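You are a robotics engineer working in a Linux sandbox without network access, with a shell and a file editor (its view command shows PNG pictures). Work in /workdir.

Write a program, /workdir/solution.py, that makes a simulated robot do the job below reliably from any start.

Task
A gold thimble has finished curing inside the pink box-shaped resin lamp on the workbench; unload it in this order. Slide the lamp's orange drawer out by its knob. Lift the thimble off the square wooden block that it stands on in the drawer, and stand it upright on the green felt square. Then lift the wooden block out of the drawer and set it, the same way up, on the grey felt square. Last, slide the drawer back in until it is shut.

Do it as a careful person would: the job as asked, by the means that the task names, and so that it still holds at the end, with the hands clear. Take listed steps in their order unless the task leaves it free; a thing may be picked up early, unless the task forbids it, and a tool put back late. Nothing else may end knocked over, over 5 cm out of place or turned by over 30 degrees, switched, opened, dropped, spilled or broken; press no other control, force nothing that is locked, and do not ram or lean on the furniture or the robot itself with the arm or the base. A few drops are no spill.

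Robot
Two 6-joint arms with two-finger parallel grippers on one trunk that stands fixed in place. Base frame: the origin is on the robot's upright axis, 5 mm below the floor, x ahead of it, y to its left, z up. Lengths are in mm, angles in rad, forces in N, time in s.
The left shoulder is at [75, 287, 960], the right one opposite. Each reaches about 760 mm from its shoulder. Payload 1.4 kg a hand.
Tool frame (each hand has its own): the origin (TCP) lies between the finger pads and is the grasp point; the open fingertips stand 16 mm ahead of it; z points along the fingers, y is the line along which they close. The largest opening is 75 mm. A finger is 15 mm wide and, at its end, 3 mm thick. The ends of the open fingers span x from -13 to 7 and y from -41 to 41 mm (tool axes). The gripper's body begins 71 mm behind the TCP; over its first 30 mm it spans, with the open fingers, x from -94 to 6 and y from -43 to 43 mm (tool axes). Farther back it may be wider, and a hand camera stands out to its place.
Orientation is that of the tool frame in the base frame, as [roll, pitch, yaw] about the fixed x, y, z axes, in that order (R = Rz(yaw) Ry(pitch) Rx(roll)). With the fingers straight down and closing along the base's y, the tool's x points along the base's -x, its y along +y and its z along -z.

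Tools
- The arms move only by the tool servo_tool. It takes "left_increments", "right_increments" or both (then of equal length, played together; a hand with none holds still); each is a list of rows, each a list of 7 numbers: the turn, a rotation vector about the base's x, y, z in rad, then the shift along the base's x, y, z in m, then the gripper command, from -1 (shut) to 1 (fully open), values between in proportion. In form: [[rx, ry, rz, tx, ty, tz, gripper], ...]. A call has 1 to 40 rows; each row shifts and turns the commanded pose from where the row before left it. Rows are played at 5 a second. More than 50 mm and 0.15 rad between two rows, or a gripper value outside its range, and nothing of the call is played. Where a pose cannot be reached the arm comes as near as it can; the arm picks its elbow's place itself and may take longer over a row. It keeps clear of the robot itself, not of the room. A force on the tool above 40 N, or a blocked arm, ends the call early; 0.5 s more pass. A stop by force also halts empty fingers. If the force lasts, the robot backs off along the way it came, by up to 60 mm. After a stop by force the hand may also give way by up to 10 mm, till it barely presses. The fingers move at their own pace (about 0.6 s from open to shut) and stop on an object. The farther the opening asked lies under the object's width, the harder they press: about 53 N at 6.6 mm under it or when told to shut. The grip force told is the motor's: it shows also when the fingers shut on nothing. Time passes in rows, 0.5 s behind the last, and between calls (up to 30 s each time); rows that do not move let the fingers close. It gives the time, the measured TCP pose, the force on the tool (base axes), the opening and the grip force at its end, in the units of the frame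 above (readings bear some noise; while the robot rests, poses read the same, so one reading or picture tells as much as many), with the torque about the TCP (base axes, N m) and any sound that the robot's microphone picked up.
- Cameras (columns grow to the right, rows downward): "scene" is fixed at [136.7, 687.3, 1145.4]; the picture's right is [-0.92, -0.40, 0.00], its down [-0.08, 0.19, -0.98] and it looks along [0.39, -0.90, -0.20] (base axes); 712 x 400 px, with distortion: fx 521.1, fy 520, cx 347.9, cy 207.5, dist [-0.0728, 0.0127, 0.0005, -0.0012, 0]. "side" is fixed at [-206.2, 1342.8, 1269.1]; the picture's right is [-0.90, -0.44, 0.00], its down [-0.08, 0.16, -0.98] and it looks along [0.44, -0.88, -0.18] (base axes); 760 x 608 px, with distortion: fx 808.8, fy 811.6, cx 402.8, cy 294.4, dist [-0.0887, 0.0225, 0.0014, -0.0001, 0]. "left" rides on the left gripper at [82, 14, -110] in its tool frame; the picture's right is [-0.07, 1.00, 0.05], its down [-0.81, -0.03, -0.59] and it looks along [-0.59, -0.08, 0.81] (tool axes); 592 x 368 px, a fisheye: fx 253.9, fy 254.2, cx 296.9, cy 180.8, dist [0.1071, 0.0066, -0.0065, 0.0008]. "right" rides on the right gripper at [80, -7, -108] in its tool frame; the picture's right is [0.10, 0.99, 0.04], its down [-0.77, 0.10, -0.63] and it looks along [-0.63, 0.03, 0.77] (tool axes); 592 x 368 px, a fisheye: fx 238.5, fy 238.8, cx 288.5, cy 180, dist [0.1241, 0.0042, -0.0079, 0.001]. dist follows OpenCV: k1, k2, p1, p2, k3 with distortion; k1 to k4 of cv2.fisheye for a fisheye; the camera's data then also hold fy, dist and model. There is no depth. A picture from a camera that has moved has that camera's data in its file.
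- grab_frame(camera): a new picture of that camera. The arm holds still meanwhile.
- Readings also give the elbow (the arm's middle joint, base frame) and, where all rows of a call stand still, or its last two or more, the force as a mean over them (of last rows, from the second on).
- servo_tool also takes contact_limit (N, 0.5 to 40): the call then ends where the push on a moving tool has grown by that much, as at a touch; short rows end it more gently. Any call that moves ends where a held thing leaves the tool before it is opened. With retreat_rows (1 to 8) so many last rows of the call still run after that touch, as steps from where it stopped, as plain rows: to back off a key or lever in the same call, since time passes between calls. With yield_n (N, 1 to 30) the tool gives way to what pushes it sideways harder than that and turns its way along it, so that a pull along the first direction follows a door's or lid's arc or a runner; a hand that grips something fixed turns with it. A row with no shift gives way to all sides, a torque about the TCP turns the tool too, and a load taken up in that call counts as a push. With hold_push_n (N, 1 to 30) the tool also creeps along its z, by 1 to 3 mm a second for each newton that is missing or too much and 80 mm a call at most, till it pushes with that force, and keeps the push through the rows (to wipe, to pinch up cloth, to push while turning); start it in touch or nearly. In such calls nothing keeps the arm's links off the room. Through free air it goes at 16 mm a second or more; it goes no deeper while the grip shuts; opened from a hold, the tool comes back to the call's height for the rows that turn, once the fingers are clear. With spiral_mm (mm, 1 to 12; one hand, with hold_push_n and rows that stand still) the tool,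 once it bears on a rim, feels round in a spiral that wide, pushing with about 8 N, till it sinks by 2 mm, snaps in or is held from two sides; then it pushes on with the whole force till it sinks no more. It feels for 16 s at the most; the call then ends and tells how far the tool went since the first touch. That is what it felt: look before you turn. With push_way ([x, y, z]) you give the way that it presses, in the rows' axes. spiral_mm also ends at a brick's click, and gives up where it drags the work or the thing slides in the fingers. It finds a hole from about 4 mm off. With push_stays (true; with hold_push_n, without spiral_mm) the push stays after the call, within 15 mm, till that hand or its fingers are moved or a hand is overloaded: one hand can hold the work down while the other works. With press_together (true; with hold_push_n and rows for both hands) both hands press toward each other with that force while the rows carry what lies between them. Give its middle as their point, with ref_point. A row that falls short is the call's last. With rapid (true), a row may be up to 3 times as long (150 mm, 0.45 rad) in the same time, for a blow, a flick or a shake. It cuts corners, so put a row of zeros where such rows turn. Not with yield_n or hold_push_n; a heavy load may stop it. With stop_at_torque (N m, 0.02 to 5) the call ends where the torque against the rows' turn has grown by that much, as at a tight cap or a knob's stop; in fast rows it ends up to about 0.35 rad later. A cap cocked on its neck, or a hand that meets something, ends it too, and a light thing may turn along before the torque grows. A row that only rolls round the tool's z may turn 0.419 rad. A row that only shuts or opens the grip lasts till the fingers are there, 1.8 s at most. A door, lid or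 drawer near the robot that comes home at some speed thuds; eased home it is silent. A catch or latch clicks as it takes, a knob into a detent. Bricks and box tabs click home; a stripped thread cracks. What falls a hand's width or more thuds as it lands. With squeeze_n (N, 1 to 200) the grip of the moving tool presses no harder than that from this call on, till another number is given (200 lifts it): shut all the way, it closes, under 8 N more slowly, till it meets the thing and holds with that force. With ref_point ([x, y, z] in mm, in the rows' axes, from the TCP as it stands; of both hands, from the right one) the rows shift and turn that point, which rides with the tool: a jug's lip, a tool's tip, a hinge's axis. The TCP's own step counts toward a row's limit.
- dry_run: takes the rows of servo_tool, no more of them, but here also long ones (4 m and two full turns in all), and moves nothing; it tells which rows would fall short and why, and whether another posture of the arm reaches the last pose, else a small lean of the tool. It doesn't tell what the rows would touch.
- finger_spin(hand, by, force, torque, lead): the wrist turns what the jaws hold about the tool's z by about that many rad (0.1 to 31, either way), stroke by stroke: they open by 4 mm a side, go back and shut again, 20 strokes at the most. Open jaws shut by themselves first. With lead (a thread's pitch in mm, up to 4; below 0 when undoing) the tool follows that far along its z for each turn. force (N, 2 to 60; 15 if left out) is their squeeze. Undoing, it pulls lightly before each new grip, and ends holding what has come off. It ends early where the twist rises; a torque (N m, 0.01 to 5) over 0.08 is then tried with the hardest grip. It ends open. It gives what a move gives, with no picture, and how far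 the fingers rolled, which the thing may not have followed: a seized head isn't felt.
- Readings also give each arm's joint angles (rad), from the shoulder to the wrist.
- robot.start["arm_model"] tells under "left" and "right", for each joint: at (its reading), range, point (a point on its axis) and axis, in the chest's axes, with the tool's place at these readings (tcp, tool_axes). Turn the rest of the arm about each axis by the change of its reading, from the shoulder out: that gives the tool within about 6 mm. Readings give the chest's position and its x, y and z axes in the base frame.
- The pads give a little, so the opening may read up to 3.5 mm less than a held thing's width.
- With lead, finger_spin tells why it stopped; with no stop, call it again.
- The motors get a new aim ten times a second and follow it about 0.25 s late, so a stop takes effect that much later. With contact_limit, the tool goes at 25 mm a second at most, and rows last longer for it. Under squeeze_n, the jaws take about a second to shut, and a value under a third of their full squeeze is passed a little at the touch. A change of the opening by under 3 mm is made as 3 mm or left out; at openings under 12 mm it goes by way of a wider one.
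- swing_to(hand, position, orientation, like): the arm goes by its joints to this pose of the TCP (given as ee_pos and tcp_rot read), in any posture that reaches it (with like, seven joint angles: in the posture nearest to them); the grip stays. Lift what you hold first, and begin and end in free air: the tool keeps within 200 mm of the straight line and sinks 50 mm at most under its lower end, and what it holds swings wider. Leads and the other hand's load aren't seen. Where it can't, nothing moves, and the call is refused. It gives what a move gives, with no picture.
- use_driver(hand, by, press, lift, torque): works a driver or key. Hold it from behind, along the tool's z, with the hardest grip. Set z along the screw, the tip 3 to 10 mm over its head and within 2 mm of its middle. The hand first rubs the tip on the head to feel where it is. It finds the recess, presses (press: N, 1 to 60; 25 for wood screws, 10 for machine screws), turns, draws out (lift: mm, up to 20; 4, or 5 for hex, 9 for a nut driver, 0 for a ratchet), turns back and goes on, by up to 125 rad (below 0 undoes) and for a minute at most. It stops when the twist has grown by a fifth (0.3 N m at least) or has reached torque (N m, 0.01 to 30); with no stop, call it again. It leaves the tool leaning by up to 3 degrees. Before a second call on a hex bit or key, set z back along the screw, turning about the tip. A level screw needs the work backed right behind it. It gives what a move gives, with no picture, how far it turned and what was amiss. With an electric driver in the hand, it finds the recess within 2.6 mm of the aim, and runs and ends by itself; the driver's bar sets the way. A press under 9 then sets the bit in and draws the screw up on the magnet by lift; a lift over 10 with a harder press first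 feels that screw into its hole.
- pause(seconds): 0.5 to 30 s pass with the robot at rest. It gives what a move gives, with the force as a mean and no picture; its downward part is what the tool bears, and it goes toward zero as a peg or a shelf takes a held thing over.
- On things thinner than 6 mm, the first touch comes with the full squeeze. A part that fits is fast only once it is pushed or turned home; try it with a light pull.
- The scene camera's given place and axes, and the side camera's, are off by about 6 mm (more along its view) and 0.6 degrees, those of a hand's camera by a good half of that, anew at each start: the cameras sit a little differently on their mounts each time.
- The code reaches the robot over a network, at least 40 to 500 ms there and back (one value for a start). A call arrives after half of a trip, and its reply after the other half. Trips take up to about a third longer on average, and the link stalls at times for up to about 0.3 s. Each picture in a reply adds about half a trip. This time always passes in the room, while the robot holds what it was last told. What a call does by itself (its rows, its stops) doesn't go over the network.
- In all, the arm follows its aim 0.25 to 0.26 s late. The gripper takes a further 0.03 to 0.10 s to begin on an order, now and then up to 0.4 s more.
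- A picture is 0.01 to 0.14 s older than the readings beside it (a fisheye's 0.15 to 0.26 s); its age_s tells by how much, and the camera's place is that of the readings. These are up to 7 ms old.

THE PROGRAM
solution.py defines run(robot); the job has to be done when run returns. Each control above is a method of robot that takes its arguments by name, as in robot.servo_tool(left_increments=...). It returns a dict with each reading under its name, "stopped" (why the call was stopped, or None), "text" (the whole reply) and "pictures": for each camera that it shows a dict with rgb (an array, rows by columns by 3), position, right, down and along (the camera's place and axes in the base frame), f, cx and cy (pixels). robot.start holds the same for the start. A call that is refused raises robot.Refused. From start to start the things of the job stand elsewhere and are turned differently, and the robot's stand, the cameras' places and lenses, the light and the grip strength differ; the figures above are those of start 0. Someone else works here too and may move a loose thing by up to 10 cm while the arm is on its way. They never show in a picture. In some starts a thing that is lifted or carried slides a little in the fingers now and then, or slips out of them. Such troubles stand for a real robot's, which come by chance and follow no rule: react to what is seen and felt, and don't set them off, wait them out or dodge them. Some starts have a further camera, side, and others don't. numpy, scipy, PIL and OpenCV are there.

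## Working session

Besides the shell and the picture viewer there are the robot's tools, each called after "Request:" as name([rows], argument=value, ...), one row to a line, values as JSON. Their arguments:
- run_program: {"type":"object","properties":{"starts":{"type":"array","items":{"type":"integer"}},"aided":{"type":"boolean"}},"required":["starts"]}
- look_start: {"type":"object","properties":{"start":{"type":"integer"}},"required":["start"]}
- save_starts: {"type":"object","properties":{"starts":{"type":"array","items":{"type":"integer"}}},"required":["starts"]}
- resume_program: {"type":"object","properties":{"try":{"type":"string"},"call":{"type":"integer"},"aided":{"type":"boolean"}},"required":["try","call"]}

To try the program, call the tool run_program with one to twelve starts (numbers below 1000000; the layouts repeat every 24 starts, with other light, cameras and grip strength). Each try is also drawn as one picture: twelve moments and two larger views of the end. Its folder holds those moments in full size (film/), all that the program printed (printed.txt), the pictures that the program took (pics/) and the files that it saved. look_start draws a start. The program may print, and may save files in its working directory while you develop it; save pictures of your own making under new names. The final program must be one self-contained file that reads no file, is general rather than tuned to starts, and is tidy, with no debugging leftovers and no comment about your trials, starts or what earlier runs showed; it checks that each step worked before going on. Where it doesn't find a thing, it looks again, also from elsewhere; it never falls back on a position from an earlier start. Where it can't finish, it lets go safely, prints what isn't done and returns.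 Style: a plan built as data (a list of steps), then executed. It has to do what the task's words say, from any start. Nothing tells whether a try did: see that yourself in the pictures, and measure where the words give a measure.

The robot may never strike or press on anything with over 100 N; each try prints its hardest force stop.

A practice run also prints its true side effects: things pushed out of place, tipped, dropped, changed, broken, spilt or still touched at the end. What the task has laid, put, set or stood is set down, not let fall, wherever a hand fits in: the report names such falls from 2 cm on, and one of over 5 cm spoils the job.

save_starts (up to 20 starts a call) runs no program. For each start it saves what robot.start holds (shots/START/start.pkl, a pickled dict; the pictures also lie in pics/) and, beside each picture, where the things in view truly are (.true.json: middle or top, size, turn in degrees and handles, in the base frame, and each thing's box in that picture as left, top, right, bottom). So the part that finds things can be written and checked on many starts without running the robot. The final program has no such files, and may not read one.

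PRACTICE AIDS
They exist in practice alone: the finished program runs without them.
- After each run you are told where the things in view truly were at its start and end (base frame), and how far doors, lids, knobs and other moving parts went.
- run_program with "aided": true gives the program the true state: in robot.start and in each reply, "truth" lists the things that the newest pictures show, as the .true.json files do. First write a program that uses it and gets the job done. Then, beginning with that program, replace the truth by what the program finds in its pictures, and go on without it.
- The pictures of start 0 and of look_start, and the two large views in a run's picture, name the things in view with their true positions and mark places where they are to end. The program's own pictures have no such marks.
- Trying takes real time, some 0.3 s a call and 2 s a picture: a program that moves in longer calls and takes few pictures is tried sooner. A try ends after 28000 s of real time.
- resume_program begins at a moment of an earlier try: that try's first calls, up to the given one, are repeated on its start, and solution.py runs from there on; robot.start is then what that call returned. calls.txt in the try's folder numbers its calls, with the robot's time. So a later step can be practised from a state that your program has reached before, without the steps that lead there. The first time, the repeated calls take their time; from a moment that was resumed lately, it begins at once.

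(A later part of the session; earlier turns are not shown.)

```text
truly, at the end (base frame, mm): resin lamp tray middle [704.0, 10.0, 880.0], slid to 0.0 (shut 0.0, open 105.0); thimble middle [480.0, -119.0, 878.0], turned -92.0 degrees; felt patch middle [479.0, -119.0, 864.0], turned 141.0 degrees; printing block middle [524.0, 219.0, 879.0], turned -100.0 degrees; felt patch middle [524.0, 218.0, 864.0], turned 160.0 degrees; felt flower middle [432.0, 236.0, 864.0], turned -90.0 degrees; tape cassette middle [517.0, -286.0, 869.0], turned -54.0 degrees; chipboard tag middle [451.0, -378.0, 863.0], turned -113.0 degrees; wooden tag middle [456.0, 383.0, 864.0], turned -150.0 degrees; resin pendant middle [417.0, 40.0, 865.0], turned -45.0 degrees; resin pendant middle [420.0, -26.0, 865.0], turned -151.0 degrees; rubber stamp middle [526.0, -458.0, 896.0], turned -70.0 degrees; glue gun dock power switch middle [646.0, 202.0, 886.0], turned to -10.0 degrees (shut -10.0, open 10.0); label printer print key middle [661.0, -244.0, 913.0], slid to -0.0 (shut 0.0, open 3.0); label printer text key middle [663.0, -174.0, 913.0], slid to -0.0 (shut 0.0, open 3.0); glue gun trigger middle [697.0, 230.0, 961.0], slid to -0.0 (shut 0.0, open 9.0)
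truly, parts that move: resin lamp tray slides from 0 (shut) to 105 (open) mm: 0 at the start, 0 to 104.7 on the way, 0 at the end; label printer text key slides from 0 (shut) to 3 (open) mm: -0 at the start, -0 to -0 on the way, -0 at the end; label printer print key slides from 0 (shut) to 3 (open) mm: -0 at the start, -0 to -0 on the way, -0 at the end; resin lamp start key slides from 0 (shut) to 3 (open) mm: -0 at the start, -0 to -0 on the way, -0 at the end; glue gun dock power switch turns from -10 (shut) to 10 (open) degrees: -10 at the start, -10 to -10 on the way, -10 at the end; glue gun trigger slides from 0 (shut) to 9 (open) mm: -0 at the start, -0 to -0 on the way, -0 at the end; embosser crank turns from 0 (shut) to 1080 (open) degrees: 0 at the start, 0 to 0 on the way, 0 at the end
Done: find the lamp and the felts
Done: slide the drawer out
Done: stand the thimble on the green felt
Done: set the block on the grey felt
Done: see that the block does not overhang its felt
Done: slide the drawer shut
Done: see that the thimble still stands on its felt
Done: see that the block is still on its felt
Done: see that the block is the same way up

start 7220: the program ran to its end; ended at 241 s after 145 calls; force stops 0; side effects: none; picture: runs/043_start7220/film.png
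truly, at the start (base frame, mm): resin lamp tray middle [670.0, -39.0, 879.0], slid to 0.0 (shut 0.0, open 105.0); thimble middle [676.0, -38.0, 909.0], turned -89.0 degrees; felt patch middle [396.0, -224.0, 863.0], turned 43.0 degrees; printing block middle [676.0, -38.0, 885.0], turned -89.0 degrees; felt patch middle [407.0, 85.0, 863.0], turned -89.0 degrees; resin pendant middle [387.0, -81.0, 863.0], turned -89.0 degrees; felt flower middle [381.0, 182.0, 862.0], turned -86.0 degrees; wooden tag middle [384.0, 238.0, 862.0], turned -67.0 degrees; resin pendant middle [408.0, -16.0, 863.0], turned -120.0 degrees; tape cassette middle [485.0, -400.0, 868.0], turned -93.0 degrees; label printer text key middle [638.0, -224.0, 911.0], slid to -0.0 (shut 0.0, open 3.0); glue gun dock power switch middle [603.0, 151.0, 884.0], turned to -10.0 degrees (shut -10.0, open 10.0); chipboard tag middle [434.0, -493.0, 861.0], turned -95.0 degrees; label printer print key middle [639.0, -294.0, 911.0], slid to -0.0 (shut 0.0, open 3.0); resin lamp start key middle [666.0, -89.0, 951.0], slid to -0.0 (shut 0.0, open 3.0); glue gun trigger middle [653.0, 181.0, 959.0], slid to -0.0 (shut 0.0, open 9.0)
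truly, at the end (base frame, mm): resin lamp tray middle [670.0, -38.0, 879.0], slid to 0.0 (shut 0.0, open 105.0); thimble middle [400.0, -222.0, 877.0], turned -103.0 degrees; felt patch middle [396.0, -224.0, 863.0], turned 43.0 degrees; printing block middle [405.0, 80.0, 877.0], turned -43.0 degrees; felt patch middle [407.0, 85.0, 863.0], turned -89.0 degrees; wooden tag middle [384.0, 238.0, 862.0], turned -67.0 degrees; felt flower middle [381.0, 182.0, 862.0], turned -86.0 degrees; resin pendant middle [387.0, -81.0, 863.0], turned -89.0 degrees; tape cassette middle [485.0, -400.0, 868.0], turned -93.0 degrees; glue gun dock power switch middle [603.0, 151.0, 884.0], turned to -10.0 degrees (shut -10.0, open 10.0); resin pendant middle [408.0, -16.0, 863.0], turned -120.0 degrees; glue gun trigger middle [653.0, 181.0, 959.0], slid to -0.0 (shut 0.0, open 9.0); label printer text key middle [638.0, -224.0, 911.0], slid to -0.0 (shut 0.0, open 3.0); label printer print key middle [639.0, -294.0, 911.0], slid to -0.0 (shut 0.0, open 3.0); glue gun middle [678.0, 182.0, 949.0], turned -89.0 degrees; glue gun dock middle [648.0, 181.0, 880.0], turned -89.0 degrees
truly, parts that move: resin lamp tray slides from 0 (shut) to 105 (open) mm: 0 at the start, 0 to 103.7 on the way, 0 at the end; label printer text key slides from 0 (shut) to 3 (open) mm: -0 at the start, -0 to -0 on the way, -0 at the end; glue gun dock power switch turns from -10 (shut) to 10 (open) degrees: -10 at the start, -10 to -10 on the way, -10 at the end; label printer print key slides from 0 (shut) to 3 (open) mm: -0 at the start, -0 to -0 on the way, -0 at the end; resin lamp start key slides from 0 (shut) to 3 (open) mm: -0 at the start, -0 to -0 on the way, -0 at the end; glue gun trigger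 slides from 0 (shut) to 9 (open) mm: -0 at the start, -0 to -0 on the way, -0 at the end; embosser crank turns from 0 (shut) to 1080 (open) degrees: 0 at the start, 0 to 0 on the way, 0 at the end; embosser roller turns from 0 (shut) to 360 (open) degrees: 0 at the start, 0 to 0 on the way, 0 at the end
Done: find the lamp and the felts
Done: slide the drawer out
Done: stand the thimble on the green felt
Done: set the block on the grey felt
Done: see that the block does not overhang its felt
Done: slide the drawer shut
Done: see that the thimble still stands on its felt
Done: see that the block is still on its felt
Done: see that the block is the same way up

start 7223: the program ran to its end; ended at 220 s after 141 calls; force stops 0; side effects: none; picture: runs/043_start7223/film.png
truly, at the start (base frame, mm): resin lamp tray middle [701.0, 26.0, 887.0], slid to 0.0 (shut 0.0, open 105.0); thimble middle [706.0, 26.0, 916.0], turned -89.0 degrees; felt patch middle [478.0, -209.0, 871.0], turned -169.0 degrees; printing block middle [706.0, 26.0, 893.0], turned -89.0 degrees; felt patch middle [485.0, 131.0, 871.0], turned 75.0 degrees; felt flower middle [431.0, 234.0, 871.0], turned -91.0 degrees; resin pendant middle [435.0, -32.0, 872.0], turned -76.0 degrees; resin pendant middle [439.0, 33.0, 872.0], turned -59.0 degrees; wooden tag middle [437.0, 305.0, 871.0], turned -35.0 degrees; chipboard tag middle [446.0, -373.0, 870.0], turned -100.0 degrees; tape cassette middle [571.0, -295.0, 876.0], turned -94.0 degrees; glue gun dock power switch middle [632.0, 214.0, 893.0], turned to -10.0 degrees (shut -10.0, open 10.0); label printer text key middle [670.0, -160.0, 920.0], slid to -0.0 (shut 0.0, open 3.0); label printer print key middle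 [672.0, -230.0, 920.0], slid to -0.0 (shut 0.0, open 3.0); glue gun trigger middle [682.0, 245.0, 968.0], slid to -0.0 (shut 0.0, open 9.0); glue gun dock middle [677.0, 245.0, 888.0], turned -89.0 degrees
truly, at the end (base frame, mm): resin lamp tray middle [701.0, 26.0, 887.0], slid to 0.0 (shut 0.0, open 105.0); thimble middle [478.0, -210.0, 884.0], turned -104.0 degrees; felt patch middle [478.0, -209.0, 871.0], turned -169.0 degrees; printing block middle [485.0, 133.0, 886.0], turned -112.0 degrees; felt patch middle [485.0, 131.0, 871.0], turned 75.0 degrees; felt flower middle [431.0, 234.0, 871.0], turned -91.0 degrees; wooden tag middle [437.0, 305.0, 871.0], turned -35.0 degrees; chipboard tag middle [446.0, -373.0, 870.0], turned -100.0 degrees; tape cassette middle [571.0, -295.0, 876.0], turned -94.0 degrees; resin pendant middle [439.0, 33.0, 872.0], turned -59.0 degrees; resin pendant middle [435.0, -32.0, 872.0], turned -76.0 degrees; glue gun dock power switch middle [632.0, 214.0, 893.0], turned to -10.0 degrees (shut -10.0, open 10.0); glue gun trigger middle [682.0, 245.0, 968.0], slid to -0.0 (shut 0.0, open 9.0); label printer print key middle [672.0, -230.0, 920.0], slid to -0.0 (shut 0.0, open 3.0); label printer text key middle [670.0, -160.0, 920.0], slid to -0.0 (shut 0.0, open 3.0); glue gun middle [707.0, 246.0, 957.0], turned -89.0 degrees
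truly, parts that move: resin lamp tray slides from 0 (shut) to 105 (open) mm: 0 at the start, 0 to 103.7 on the way, 0 at the end; glue gun dock power switch turns from -10 (shut) to 10 (open) degrees: -10 at the start, -10 to -10 on the way, -10 at the end; label printer text key slides from 0 (shut) to 3 (open) mm: -0 at the start, -0 to -0 on the way, -0 at the end; label printer print key slides from 0 (shut) to 3 (open) mm: -0 at the start, -0 to -0 on the way, -0 at the end; glue gun trigger slides from 0 (shut) to 9 (open) mm: -0 at the start, -0 to -0 on the way, -0 at the end; resin lamp start key slides from 0 (shut) to 3 (open) mm: -0 at the start, -0 to -0 on the way, -0 at the end; embosser crank turns from 0 (shut) to 1080 (open) degrees: 0 at the start, 0 to 0 on the way, 0 at the end
Done: find the lamp and the felts
Done: slide the drawer out
Done: stand the thimble on the green felt
Done: set the block on the grey felt
Done: see that the block does not overhang its felt
Done: slide the drawer shut
Done: see that the thimble still stands on its felt
Done: see that the block is still on its felt
Done: see that the block is the same way up
```

```bash
cd /workdir && md5sum solution.py && wc -l solution.py && python ends.py 043 && ls
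```

```text
bbc403495728497a25be47a16e440956  solution.py
1471 solution.py
__pycache__
a1.py
a2.py
a3.py
a4.py
a5.py
a6.py
a7.py
a8.py
bd.pkl
bd.py
bt.py
bt2.py
build.sh
cal.py
cam.py
cl.py
cl2.py
col.py
data.py
dev.py
drop.py
drop2.py
drop3.py
drop4.py
drop5.py
drop6.py
ds.py
ds2.py
e1.py
ed.py
ends.py
exp2.py
explib.py
f.sh
fm.py
fr.py
g.sh
gm.py
gold1.py
h.sh
i.sh
k1.py
k2.py
k3.py
kin.py
lag.py
lag2.py
lag3.py
lag4.pkl
lag4.py
lag5.py
ly.py
m.png
m2.png
marks.py
mk.py
mont.py
off1.py
old
ov
ovl.py
pale.py
pb.py
pics
plantest.py
pnp.pkl
po.py
po2.py
po3.py
po4.py
po5.py
pt2.py
pt3.py
pt4.py
pt5.py
pt6.py
pt7.py
reach.py
replay.py
rp2.py
rt.py
rt2.py
runs
sg.py
sh2.py
shots
show.py
shp.py
sl.py
solution.py
src
src_012
src_015
src_019
src_022
src_023
src_025
src_030
src_033
src_035
src_040
src_041
src_043
st.py
start0
summ.py
t1.py
tr.py
v.sh
zoom.py
```

View /workdir/m.png

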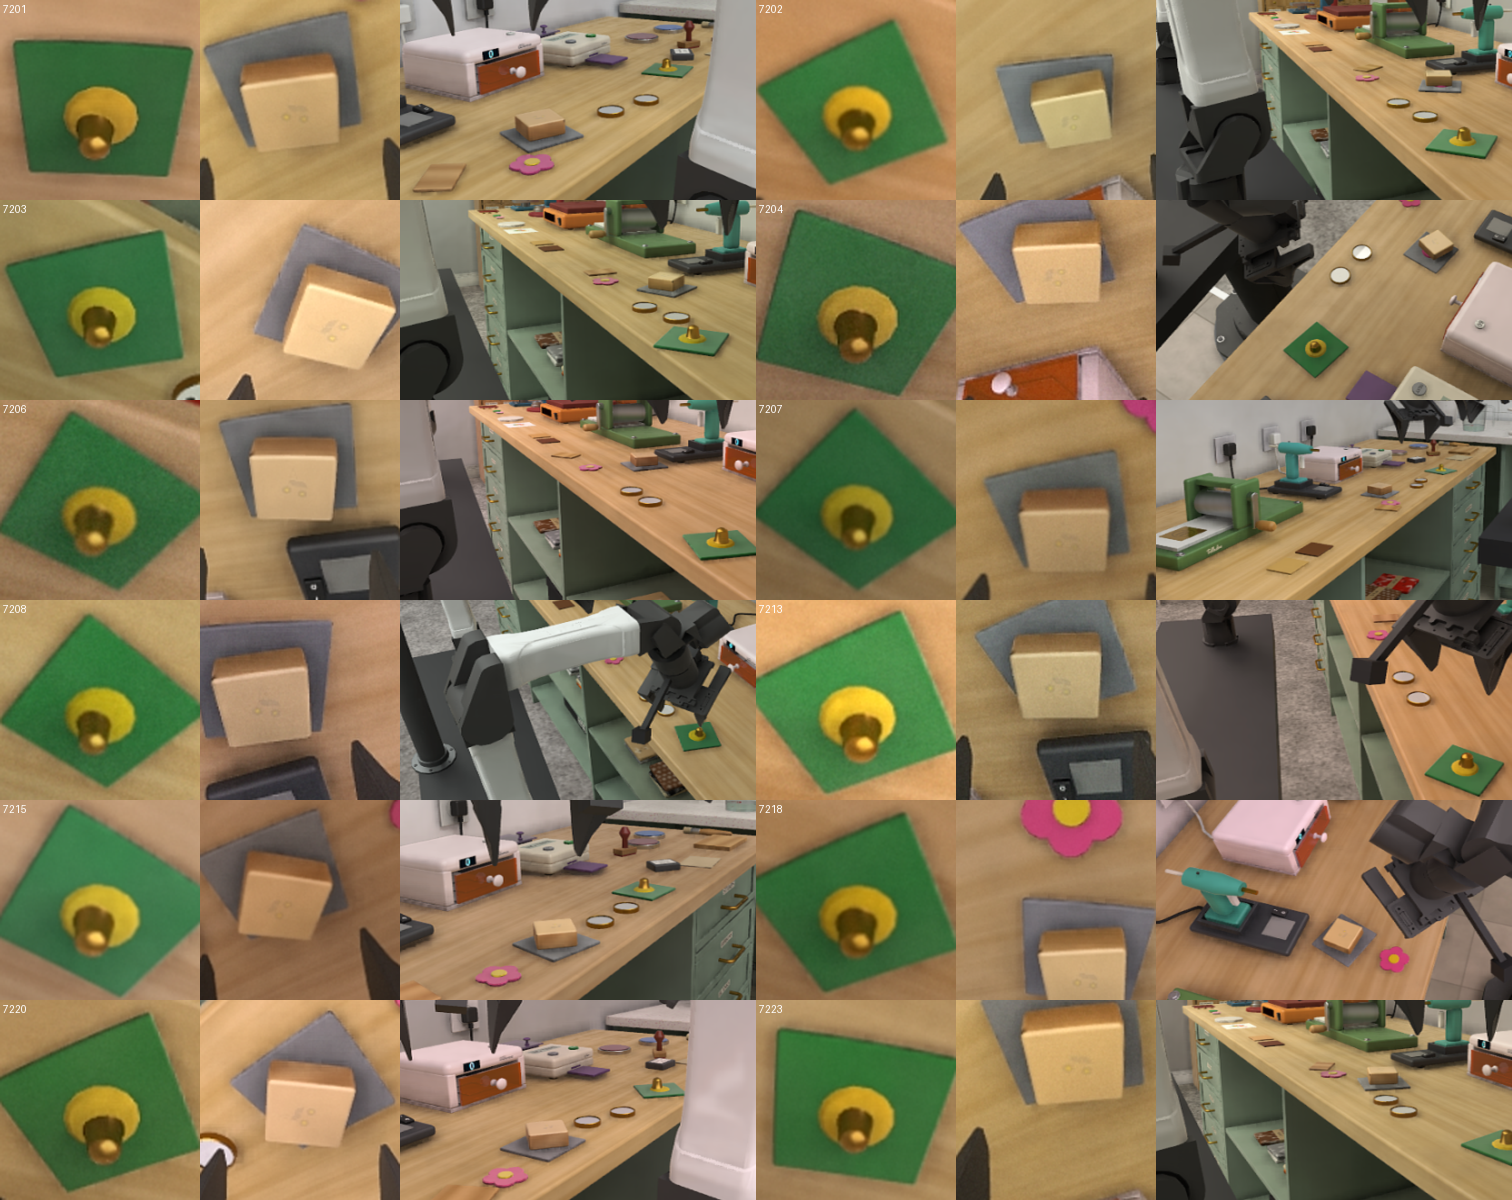

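Request:
run_program(starts=[7200,7205,7209,7210,7211,7212,7214,7216,7217,7219,7221,7222])

```text
start 7200: the program ran to its end; ended at 217 s after 147 calls; force stops 0; side effects: none; picture: runs/044_start7200/film.png
truly, at the start (base frame, mm): resin lamp tray middle [729.0, 17.0, 884.0], slid to 0.0 (shut 0.0, open 105.0); thimble middle [735.0, 17.0, 913.0], turned -92.0 degrees; felt patch middle [470.0, -148.0, 868.0], turned 136.0 degrees; printing block middle [735.0, 17.0, 890.0], turned -92.0 degrees; felt patch middle [552.0, 174.0, 868.0], turned -103.0 degrees; resin pendant middle [445.0, -23.0, 869.0], turned -45.0 degrees; resin pendant middle [443.0, 44.0, 869.0], turned -127.0 degrees; felt flower middle [465.0, 241.0, 868.0], turned -93.0 degrees; wooden tag middle [472.0, 395.0, 868.0], turned -134.0 degrees; tape cassette middle [523.0, -343.0, 873.0], turned -36.0 degrees; chipboard tag middle [443.0, -412.0, 867.0], turned -92.0 degrees
truly, at the end (base frame, mm): resin lamp tray middle [730.0, 18.0, 884.0], slid to 0.0 (shut 0.0, open 105.0); thimble middle [470.0, -149.0, 882.0], turned -100.0 degrees; felt patch middle [470.0, -148.0, 868.0], turned 136.0 degrees; printing block middle [554.0, 173.0, 883.0], turned -104.0 degrees; felt patch middle [552.0, 174.0, 868.0], turned -103.0 degrees; felt flower middle [465.0, 241.0, 868.0], turned -93.0 degrees; tape cassette middle [523.0, -343.0, 873.0], turned -36.0 degrees; wooden tag middle [472.0, 395.0, 868.0], turned -134.0 degrees; chipboard tag middle [443.0, -412.0, 867.0], turned -92.0 degrees; resin pendant middle [443.0, 44.0, 869.0], turned -127.0 degrees; resin pendant middle [445.0, -23.0, 869.0], turned -45.0 degrees; rubber stamp middle [591.0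, -376.0, 900.0], turned -115.0 degrees; glue gun dock power switch middle [670.0, 209.0, 890.0], turned to -10.0 degrees (shut -10.0, open 10.0); label printer print key middle [687.0, -237.0, 917.0], slid to -0.0 (shut 0.0, open 3.0); glue gun trigger middle [721.0, 238.0, 965.0], slid to -0.0 (shut 0.0, open 9.0); label printer text key middle [689.0, -167.0, 917.0], slid to -0.0 (shut 0.0, open 3.0)
truly, parts that move: resin lamp tray slides from 0 (shut) to 105 (open) mm: 0 at the start, 0 to 102.3 on the way, 0 at the end; glue gun dock power switch turns from -10 (shut) to 10 (open) degrees: -10 at the start, -10 to -10 on the way, -10 at the end; glue gun trigger slides from 0 (shut) to 9 (open) mm: -0 at the start, -0 to -0 on the way, -0 at the end; label printer print key slides from 0 (shut) to 3 (open) mm: -0 at the start, -0 to -0 on the way, -0 at the end; label printer text key slides from 0 (shut) to 3 (open) mm: -0 at the start, -0 to -0 on the way, -0 at the end; resin lamp start key slides from 0 (shut) to 3 (open) mm: -0 at the start, -0 to -0 on the way, -0 at the end; embosser crank turns from 0 (shut) to 1080 (open) degrees: 0 at the start, 0 to 0 on the way, 0 at the end
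Done: find the lamp and the felts
Done: slide the drawer out
Done: stand the thimble on the green felt
Done: set the block on the grey felt
Done: see that the block does not overhang its felt
Done: slide the drawer shut
Done: see that the thimble still stands on its felt
Done: see that the block is still on its felt
Done: see that the block is the same way up

start 7205: the program ran to its end; ended at 244 s after 154 calls; force stops 0; side effects: none; picture: runs/044_start7205/film.png
truly, at the start (base frame, mm): resin lamp tray middle [728.0, 92.0, 873.0], slid to 0.0 (shut 0.0, open 105.0); felt patch middle [485.0, -178.0, 857.0], turned 113.0 degrees; printing block middle [733.0, 92.0, 879.0], turned -83.0 degrees; felt patch middle [466.0, 181.0, 857.0], turned -18.0 degrees; resin pendant middle [440.0, 86.0, 858.0], turned -65.0 degrees; felt flower middle [444.0, 280.0, 857.0], turned -80.0 degrees; resin pendant middle [464.0, 25.0, 858.0], turned -98.0 degrees; wooden tag middle [401.0, 387.0, 857.0], turned -29.0 degrees; tape cassette middle [563.0, -255.0, 862.0], turned -30.0 degrees; chipboard tag middle [487.0, -355.0, 856.0], turned -84.0 degrees; glue gun dock power switch middle [642.0, 273.0, 879.0], turned to -10.0 degrees (shut -10.0, open 10.0); glue gun trigger middle [688.0, 309.0, 954.0], slid to -0.0 (shut 0.0, open 9.0); glue gun dock middle [684.0, 308.0, 874.0], turned -83.0 degrees; resin lamp start key middle [729.0, 42.0, 946.0], slid to -0.0 (shut 0.0, open 3.0)
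truly, at the end (base frame, mm): resin lamp tray middle [728.0, 92.0, 873.0], slid to 0.0 (shut 0.0, open 105.0); thimble middle [485.0, -177.0, 871.0], turned -101.0 degrees; felt patch middle [486.0, -178.0, 857.0], turned 113.0 degrees; printing block middle [467.0, 179.0, 872.0], turned -107.0 degrees; felt patch middle [466.0, 181.0, 857.0], turned -18.0 degrees; felt flower middle [444.0, 280.0, 857.0], turned -80.0 degrees; wooden tag middle [401.0, 387.0, 857.0], turned -29.0 degrees; resin pendant middle [440.0, 86.0, 858.0], turned -65.0 degrees; chipboard tag middle [487.0, -355.0, 856.0], turned -84.0 degrees; tape cassette middle [563.0, -255.0, 862.0], turned -30.0 degrees; resin pendant middle [464.0, 25.0, 858.0], turned -98.0 degrees; glue gun dock power switch middle [642.0, 273.0, 879.0], turned to -10.0 degrees (shut -10.0, open 10.0); rubber stamp middle [629.0, -330.0, 889.0], turned -90.0 degrees; glue gun trigger middle [688.0, 309.0, 954.0], slid to -0.0 (shut 0.0, open 9.0); glue gun middle [713.0, 312.0, 943.0], turned -83.0 degrees; glue gun dock middle [684.0, 308.0, 874.0], turned -83.0 degrees
truly, parts that move: resin lamp tray slides from 0 (shut) to 105 (open) mm: 0 at the start, 0 to 100.9 on the way, 0 at the end; glue gun dock power switch turns from -10 (shut) to 10 (open) degrees: -10 at the start, -10 to -10 on the way, -10 at the end; glue gun trigger slides from 0 (shut) to 9 (open) mm: -0 at the start, -0 to -0 on the way, -0 at the end; resin lamp start key slides from 0 (shut) to 3 (open) mm: -0 at the start, -0 to -0 on the way, -0 at the end; label printer print key slides from 0 (shut) to 3 (open) mm: -0 at the start, -0 to -0 on the way, -0 at the end; label printer text key slides from 0 (shut) to 3 (open) mm: -0 at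 the start, -0 to -0 on the way, -0 at the end; embosser crank turns from 0 (shut) to 1080 (open) degrees: 0 at the start, 0 to 0 on the way, 0 at the end
Done: find the lamp and the felts
Done: slide the drawer out
Done: stand the thimble on the green felt
Done: set the block on the grey felt
Done: see that the block does not overhang its felt
Done: slide the drawer shut
Done: see that the thimble still stands on its felt
Done: see that the block is still on its felt
Done: see that the block is the same way up

start 7209: the program ran to its end; ended at 261 s after 147 calls; force stops 0; side effects: none; picture: runs/044_start7209/film.png
truly, at the start (base frame, mm): resin lamp tray middle [715.0, -46.0, 887.0], slid to 0.0 (shut 0.0, open 105.0); felt patch middle [539.0, -86.0, 870.0], turned 142.0 degrees; printing block middle [721.0, -46.0, 893.0], turned -91.0 degrees; felt patch middle [438.0, 95.0, 870.0], turned 89.0 degrees; resin pendant middle [427.0, -86.0, 871.0], turned -37.0 degrees; resin pendant middle [432.0, -13.0, 871.0], turned -128.0 degrees; felt flower middle [441.0, 192.0, 870.0], turned -87.0 degrees; wooden tag middle [460.0, 294.0, 870.0], turned -100.0 degrees; tape cassette middle [515.0, -327.0, 876.0], turned -109.0 degrees; glue gun dock power switch middle [655.0, 146.0, 892.0], turned to -10.0 degrees (shut -10.0, open 10.0); label printer text key middle [677.0, -230.0, 919.0], slid to -0.0 (shut 0.0, open 3.0)
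truly, at the end (base frame, mm): resin lamp tray middle [715.0, -45.0, 887.0], slid to 0.0 (shut 0.0, open 105.0); thimble middle [532.0, -85.0, 885.0], turned -75.0 degrees; felt patch middle [539.0, -86.0, 870.0], turned 142.0 degrees; printing block middle [437.0, 93.0, 885.0], turned -44.0 degrees; felt patch middle [438.0, 95.0, 870.0], turned 89.0 degrees; felt flower middle [441.0, 192.0, 870.0], turned -87.0 degrees; wooden tag middle [460.0, 294.0, 870.0], turned -100.0 degrees; tape cassette middle [515.0, -327.0, 876.0], turned -109.0 degrees; resin pendant middle [427.0, -86.0, 871.0], turned -37.0 degrees; resin pendant middle [432.0, -13.0, 871.0], turned -128.0 degrees; label printer text key middle [677.0, -230.0, 919.0], slid to -0.0 (shut 0.0, open 3.0); chipboard tag middle [461.0, -486.0, 869.0], turned -75.0 degrees; label printer print key middle [675.0, -300.0, 919.0], slid to -0.0 (shut 0.0, open 3.0); glue gun dock power switch middle [655.0, 146.0, 892.0], turned to -10.0 degrees (shut -10.0, open 10.0); glue gun trigger middle [706.0, 175.0, 967.0], slid to -0.0 (shut 0.0, open 9.0); rubber stamp middle [640.0, -437.0, 903.0], turned -110.0 degrees
truly, parts that move: resin lamp tray slides from 0 (shut) to 105 (open) mm: 0 at the start, 0 to 105 on the way, 0 at the end; glue gun dock power switch turns from -10 (shut) to 10 (open) degrees: -10 at the start, -10 to -10 on the way, -10 at the end; label printer text key slides from 0 (shut) to 3 (open) mm: -0 at the start, -0 to -0 on the way, -0 at the end; glue gun trigger slides from 0 (shut) to 9 (open) mm: -0 at the start, -0 to -0 on the way, -0 at the end; embosser crank turns from 0 (shut) to 1080 (open) degrees: 0 at the start, 0 to 0 on the way, 0 at the end; embosser roller turns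 from 0 (shut) to 360 (open) degrees: 0 at the start, 0 to 0 on the way, 0 at the end; label printer print key slides from 0 (shut) to 3 (open) mm: -0 at the start, -0 to -0 on the way, -0 at the end; resin lamp start key slides from 0 (shut) to 3 (open) mm: -0 at the start, -0 to -0 on the way, -0 at the end
Done: find the lamp and the felts
Done: slide the drawer out
Done: stand the thimble on the green felt
Done: set the block on the grey felt
Done: see that the block does not overhang its felt
Done: slide the drawer shut
Done: see that the thimble still stands on its felt
Done: see that the block is still on its felt
Done: see that the block is the same way up

start 7210: the program ran to its end; ended at 235 s after 156 calls; force stops 0; side effects: none; picture: runs/044_start7210/film.png
truly, at the start (base frame, mm): resin lamp tray middle [733.0, 90.0, 880.0], slid to 0.0 (shut 0.0, open 105.0); thimble middle [738.0, 91.0, 910.0], turned -84.0 degrees; felt patch middle [500.0, -93.0, 864.0], turned 39.0 degrees; printing block middle [738.0, 91.0, 886.0], turned -84.0 degrees; felt patch middle [526.0, 288.0, 864.0], turned 74.0 degrees; felt flower middle [428.0, 268.0, 863.0], turned -83.0 degrees; resin pendant middle [450.0, 85.0, 864.0], turned -122.0 degrees; resin pendant middle [455.0, 9.0, 864.0], turned -90.0 degrees; wooden tag middle [440.0, 435.0, 863.0], turned -121.0 degrees; glue gun dock power switch middle [647.0, 271.0, 885.0], turned to -10.0 degrees (shut -10.0, open 10.0); chipboard tag middle [507.0, -360.0, 862.0], turned -79.0 degrees; glue gun trigger middle [694.0, 307.0, 960.0], slid to -0.0 (shut 0.0, open 9.0); tape cassette middle [636.0, -257.0, 869.0], turned -129.0 degrees; glue gun dock middle [689.0, 306.0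, 881.0], turned -84.0 degrees
truly, at the end (base frame, mm): resin lamp tray middle [733.0, 91.0, 880.0], slid to 0.0 (shut 0.0, open 105.0); thimble middle [501.0, -94.0, 878.0], turned -104.0 degrees; felt patch middle [500.0, -93.0, 864.0], turned 39.0 degrees; printing block middle [525.0, 288.0, 878.0], turned -89.0 degrees; felt patch middle [526.0, 288.0, 864.0], turned 74.0 degrees; felt flower middle [428.0, 268.0, 863.0], turned -83.0 degrees; resin pendant middle [450.0, 85.0, 864.0], turned -122.0 degrees; chipboard tag middle [507.0, -360.0, 862.0], turned -79.0 degrees; wooden tag middle [440.0, 435.0, 863.0], turned -121.0 degrees; resin pendant middle [455.0, 9.0, 864.0], turned -90.0 degrees; rubber stamp middle [603.0, -362.0, 896.0], turned -111.0 degrees; glue gun dock power switch middle [647.0, 271.0, 885.0], turned to -10.0 degrees (shut -10.0, open 10.0); tape cassette middle [636.0, -257.0, 869.0], turned -129.0 degrees; glue gun trigger middle [694.0, 307.0, 960.0], slid to -0.0 (shut 0.0, open 9.0); glue gun middle [718.0, 310.0, 950.0], turned -84.0 degrees; glue gun dock middle [689.0, 306.0, 881.0], turned -84.0 degrees
truly, parts that move: resin lamp tray slides from 0 (shut) to 105 (open) mm: 0 at the start, 0 to 101.9 on the way, 0 at the end; glue gun dock power switch turns from -10 (shut) to 10 (open) degrees: -10 at the start, -10 to -10 on the way, -10 at the end; glue gun trigger slides from 0 (shut) to 9 (open) mm: -0 at the start, -0 to -0 on the way, -0 at the end; resin lamp start key slides from 0 (shut) to 3 (open) mm: -0 at the start, -0 to -0 on the way, -0 at the end; label printer text key slides from 0 (shut) to 3 (open) mm: -0 at the start, -0 to -0 on the way, -0 at the end; label printer print key slides from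 0 (shut) to 3 (open) mm: -0 at the start, -0 to -0 on the way, -0 at the end
Done: find the lamp and the felts
Done: slide the drawer out
Done: stand the thimble on the green felt
Done: set the block on the grey felt
Done: see that the block does not overhang its felt
Done: slide the drawer shut
Done: see that the thimble still stands on its felt
Done: see that the block is still on its felt
Done: see that the block is the same way up

start 7211: the program ran to its end; ended at 224 s after 145 calls; force stops 0; side effects: none; picture: runs/044_start7211/film.png
truly, at the start (base frame, mm): resin lamp tray middle [753.0, 48.0, 888.0], slid to 0.0 (shut 0.0, open 105.0); thimble middle [758.0, 48.0, 917.0], turned -83.0 degrees; felt patch middle [583.0, -201.0, 872.0], turned 24.0 degrees; printing block middle [758.0, 48.0, 894.0], turned -83.0 degrees; felt patch middle [534.0, 200.0, 872.0], turned 73.0 degrees; chipboard tag middle [568.0, -426.0, 871.0], turned -58.0 degrees; felt flower middle [447.0, 221.0, 872.0], turned -85.0 degrees; tape cassette middle [643.0, -332.0, 877.0], turned -129.0 degrees; resin pendant middle [481.0, -36.0, 873.0], turned -34.0 degrees; resin pendant middle [482.0, 41.0, 873.0], turned -125.0 degrees; wooden tag middle [428.0, 348.0, 872.0], turned -107.0 degrees; rubber stamp middle [720.0, -372.0, 904.0], turned -71.0 degrees; sign board middle [582.0, -577.0, 875.0], turned -83.0 degrees; label printer print key middle [749.0, -209.0, 921.0], slid to -0.0 (shut 0.0, open 3.0); stamps drawer middle [696.0, -483.0, 734.0], slid to 0.0 (shut 0.0, open 328.0); label printer text key middle [741.0, -140.0, 921.0], slid to -0.0 (shut 0.0, open 3.0)
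truly, at the end (base frame, mm): resin lamp tray middle [753.0, 48.0, 888.0], slid to 0.0 (shut 0.0, open 105.0); thimble middle [578.0, -201.0, 886.0], turned -100.0 degrees; felt patch middle [583.0, -201.0, 872.0], turned 24.0 degrees; printing block middle [534.0, 201.0, 887.0], turned -101.0 degrees; felt patch middle [534.0, 200.0, 872.0], turned 73.0 degrees; felt flower middle [447.0, 221.0, 872.0], turned -85.0 degrees; wooden tag middle [428.0, 348.0, 872.0], turned -107.0 degrees; resin pendant middle [481.0, -36.0, 873.0], turned -34.0 degrees; resin pendant middle [482.0, 41.0, 873.0], turned -125.0 degrees; chipboard tag middle [568.0, -426.0, 871.0], turned -58.0 degrees; glue gun dock power switch middle [665.0, 229.0, 894.0], turned to -10.0 degrees (shut -10.0, open 10.0); tape cassette middle [643.0, -332.0, 877.0], turned -129.0 degrees; glue gun dock middle [707.0, 264.0, 889.0], turned -83.0 degrees; glue gun middle [737.0, 267.0, 958.0], turned -83.0 degrees; label printer print key middle [749.0, -209.0, 921.0], slid to -0.0 (shut 0.0, open 3.0); leather patch middle [411.0, 591.0, 871.0], turned -83.0 degrees
truly, parts that move: resin lamp tray slides from 0 (shut) to 105 (open) mm: 0 at the start, 0 to 101.4 on the way, 0 at the end; label printer print key slides from 0 (shut) to 3 (open) mm: -0 at the start, -0 to -0 on the way, -0 at the end; stamps drawer slides from 0 (shut) to 328 (open) mm: 0 at the start, 0 to 0 on the way, 0 at the end; label printer text key slides from 0 (shut) to 3 (open) mm: -0 at the start, -0 to -0 on the way, -0 at the end; glue gun dock power switch turns from -10 (shut) to 10 (open) degrees: -10 at the start, -10 to -10 on the way, -10 at the end; glue gun trigger slides from 0 (shut) to 9 (open) mm: -0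 at the start, -0 to -0 on the way, -0 at the end; resin lamp start key slides from 0 (shut) to 3 (open) mm: -0 at the start, -0 to -0 on the way, -0 at the end; embosser crank turns from 0 (shut) to 1080 (open) degrees: 0 at the start, 0 to 0 on the way, 0 at the end
Done: find the lamp and the felts
Done: slide the drawer out
Done: stand the thimble on the green felt
Done: set the block on the grey felt
Done: see that the block does not overhang its felt
Done: slide the drawer shut
Done: see that the thimble still stands on its felt
Done: see that the block is still on its felt
Done: see that the block is the same way up

start 7212: the program ran to its end; ended at 310 s after 192 calls; force stops 0; side effects: none; picture: runs/044_start7212/film.png
truly, at the start (base frame, mm): resin lamp tray middle [752.0, -35.0, 879.0], slid to 0.0 (shut 0.0, open 105.0); thimble middle [757.0, -35.0, 907.0], turned -88.0 degrees; felt patch middle [559.0, -244.0, 862.0], turned -104.0 degrees; printing block middle [757.0, -35.0, 885.0], turned -88.0 degrees; felt patch middle [589.0, 60.0, 862.0], turned 138.0 degrees; resin pendant middle [475.0, -96.0, 863.0], turned -66.0 degrees; resin pendant middle [471.0, -15.0, 863.0], turned -66.0 degrees; felt flower middle [476.0, 177.0, 862.0], turned -93.0 degrees; wooden tag middle [494.0, 312.0, 862.0], turned -71.0 degrees; tape cassette middle [559.0, -384.0, 868.0], turned -52.0 degrees; chipboard tag middle [489.0, -459.0, 861.0], turned -96.0 degrees; label printer text key middle [723.0, -221.0, 911.0], slid to -0.0 (shut 0.0, open 3.0)
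truly, at the end (base frame, mm): resin lamp tray middle [751.0, -35.0, 879.0], slid to 0.0 (shut 0.0, open 105.0); thimble middle [554.0, -245.0, 875.0], turned -103.0 degrees; felt patch middle [560.0, -244.0, 862.0], turned -104.0 degrees; printing block middle [585.0, 63.0, 877.0], turned -114.0 degrees; felt patch middle [589.0, 60.0, 862.0], turned 139.0 degrees; felt flower middle [476.0, 177.0, 862.0], turned -93.0 degrees; wooden tag middle [494.0, 312.0, 862.0], turned -71.0 degrees; resin pendant middle [475.0, -96.0, 863.0], turned -66.0 degrees; tape cassette middle [559.0, -384.0, 868.0], turned -52.0 degrees; resin pendant middle [471.0, -15.0, 863.0], turned -66.0 degrees; chipboard tag middle [489.0, -459.0, 861.0], turned -96.0 degrees; leather patch middle [459.0, 536.0, 862.0], turned -88.0 degrees; glue gun dock power switch middle [681.0, 152.0, 884.0], turned to -10.0 degrees (shut -10.0, open 10.0); rubber stamp middle [602.0, -470.0, 895.0], turned -144.0 degrees; glue gun trigger middle [730.0, 184.0, 959.0], slid to -0.0 (shut 0.0, open 9.0); label printer text key middle [723.0, -221.0, 911.0], slid to -0.0 (shut 0.0, open 3.0)
truly, parts that move: resin lamp tray slides from 0 (shut) to 105 (open) mm: 0 at the start, 0 to 105 on the way, 0 at the end; label printer text key slides from 0 (shut) to 3 (open) mm: -0 at the start, -0 to -0 on the way, -0 at the end; glue gun dock power switch turns from -10 (shut) to 10 (open) degrees: -10 at the start, -10 to -10 on the way, -10 at the end; glue gun trigger slides from 0 (shut) to 9 (open) mm: -0 at the start, -0 to -0 on the way, -0 at the end; embosser crank turns from 0 (shut) to 1080 (open) degrees: 0 at the start, 0 to 0 on the way, 0 at the end; resin lamp start key slides from 0 (shut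) to 3 (open) mm: -0 at the start, -0 to -0 on the way, -0 at the end; label printer print key slides from 0 (shut) to 3 (open) mm: -0 at the start, -0 to -0 on the way, -0 at the end
Done: find the lamp and the felts
Done: slide the drawer out
Done: stand the thimble on the green felt
Done: set the block on the grey felt
Done: see that the block does not overhang its felt
Done: slide the drawer shut
Done: see that the thimble still stands on its felt
Done: see that the block is still on its felt
Done: see that the block is the same way up

start 7214: the program ran to its end; ended at 192 s after 141 calls; force stops 0; side effects: none; picture: runs/044_start7214/film.png
truly, at the start (base frame, mm): resin lamp tray middle [739.0, -8.0, 889.0], slid to 0.0 (shut 0.0, open 105.0); thimble middle [745.0, -8.0, 918.0], turned -88.0 degrees; felt patch middle [471.0, -156.0, 873.0], turned -6.0 degrees; felt patch middle [540.0, 220.0, 873.0], turned -69.0 degrees; wooden tag middle [476.0, 323.0, 872.0], turned -42.0 degrees; felt flower middle [460.0, 197.0, 872.0], turned -86.0 degrees; chipboard tag middle [477.0, -440.0, 871.0], turned -94.0 degrees; tape cassette middle [550.0, -316.0, 878.0], turned -87.0 degrees; resin pendant middle [466.0, -63.0, 873.0], turned -120.0 degrees; leather patch middle [445.0, 562.0, 872.0], turned -88.0 degrees; rubber stamp middle [571.0, -434.0, 905.0], turned -141.0 degrees; resin pendant middle [456.0, 0.0, 873.0], turned -147.0 degrees; leather patch middle [442.0, 652.0, 872.0], turned -88.0 degrees; embosser crank middle [581.0, 557.0, 928.0], turned to 0.0 degrees (shut 0.0, open 1080.0); sign board middle [516.0, -616.0, 876.0], turned -88.0 degrees; glue gun dock power switch middle [668.0, 180.0, 894.0], turned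 to -10.0 degrees (shut -10.0, open 10.0)
truly, at the end (base frame, mm): resin lamp tray middle [739.0, -8.0, 889.0], slid to 0.0 (shut 0.0, open 105.0); thimble middle [468.0, -158.0, 887.0], turned -93.0 degrees; felt patch middle [471.0, -156.0, 873.0], turned -6.0 degrees; printing block middle [542.0, 224.0, 887.0], turned -97.0 degrees; felt patch middle [540.0, 220.0, 873.0], turned -69.0 degrees; felt flower middle [460.0, 197.0, 872.0], turned -86.0 degrees; wooden tag middle [476.0, 323.0, 872.0], turned -42.0 degrees; tape cassette middle [550.0, -316.0, 878.0], turned -87.0 degrees; resin pendant middle [466.0, -63.0, 873.0], turned -120.0 degrees; chipboard tag middle [477.0, -440.0, 871.0], turned -94.0 degrees; resin pendant middle [456.0, 0.0, 873.0], turned -147.0 degrees; rubber stamp middle [571.0, -434.0, 905.0], turned -141.0 degrees; glue gun dock power switch middle [668.0, 180.0, 894.0], turned to -10.0 degrees (shut -10.0, open 10.0); glue gun trigger middle [718.0, 212.0, 969.0], slid to -0.0 (shut 0.0, open 9.0); glue gun dock middle [713.0, 211.0, 890.0], turned -88.0 degrees; label printer print key middle [714.0, -264.0, 921.0], slid to -0.0 (shut 0.0, open 3.0)
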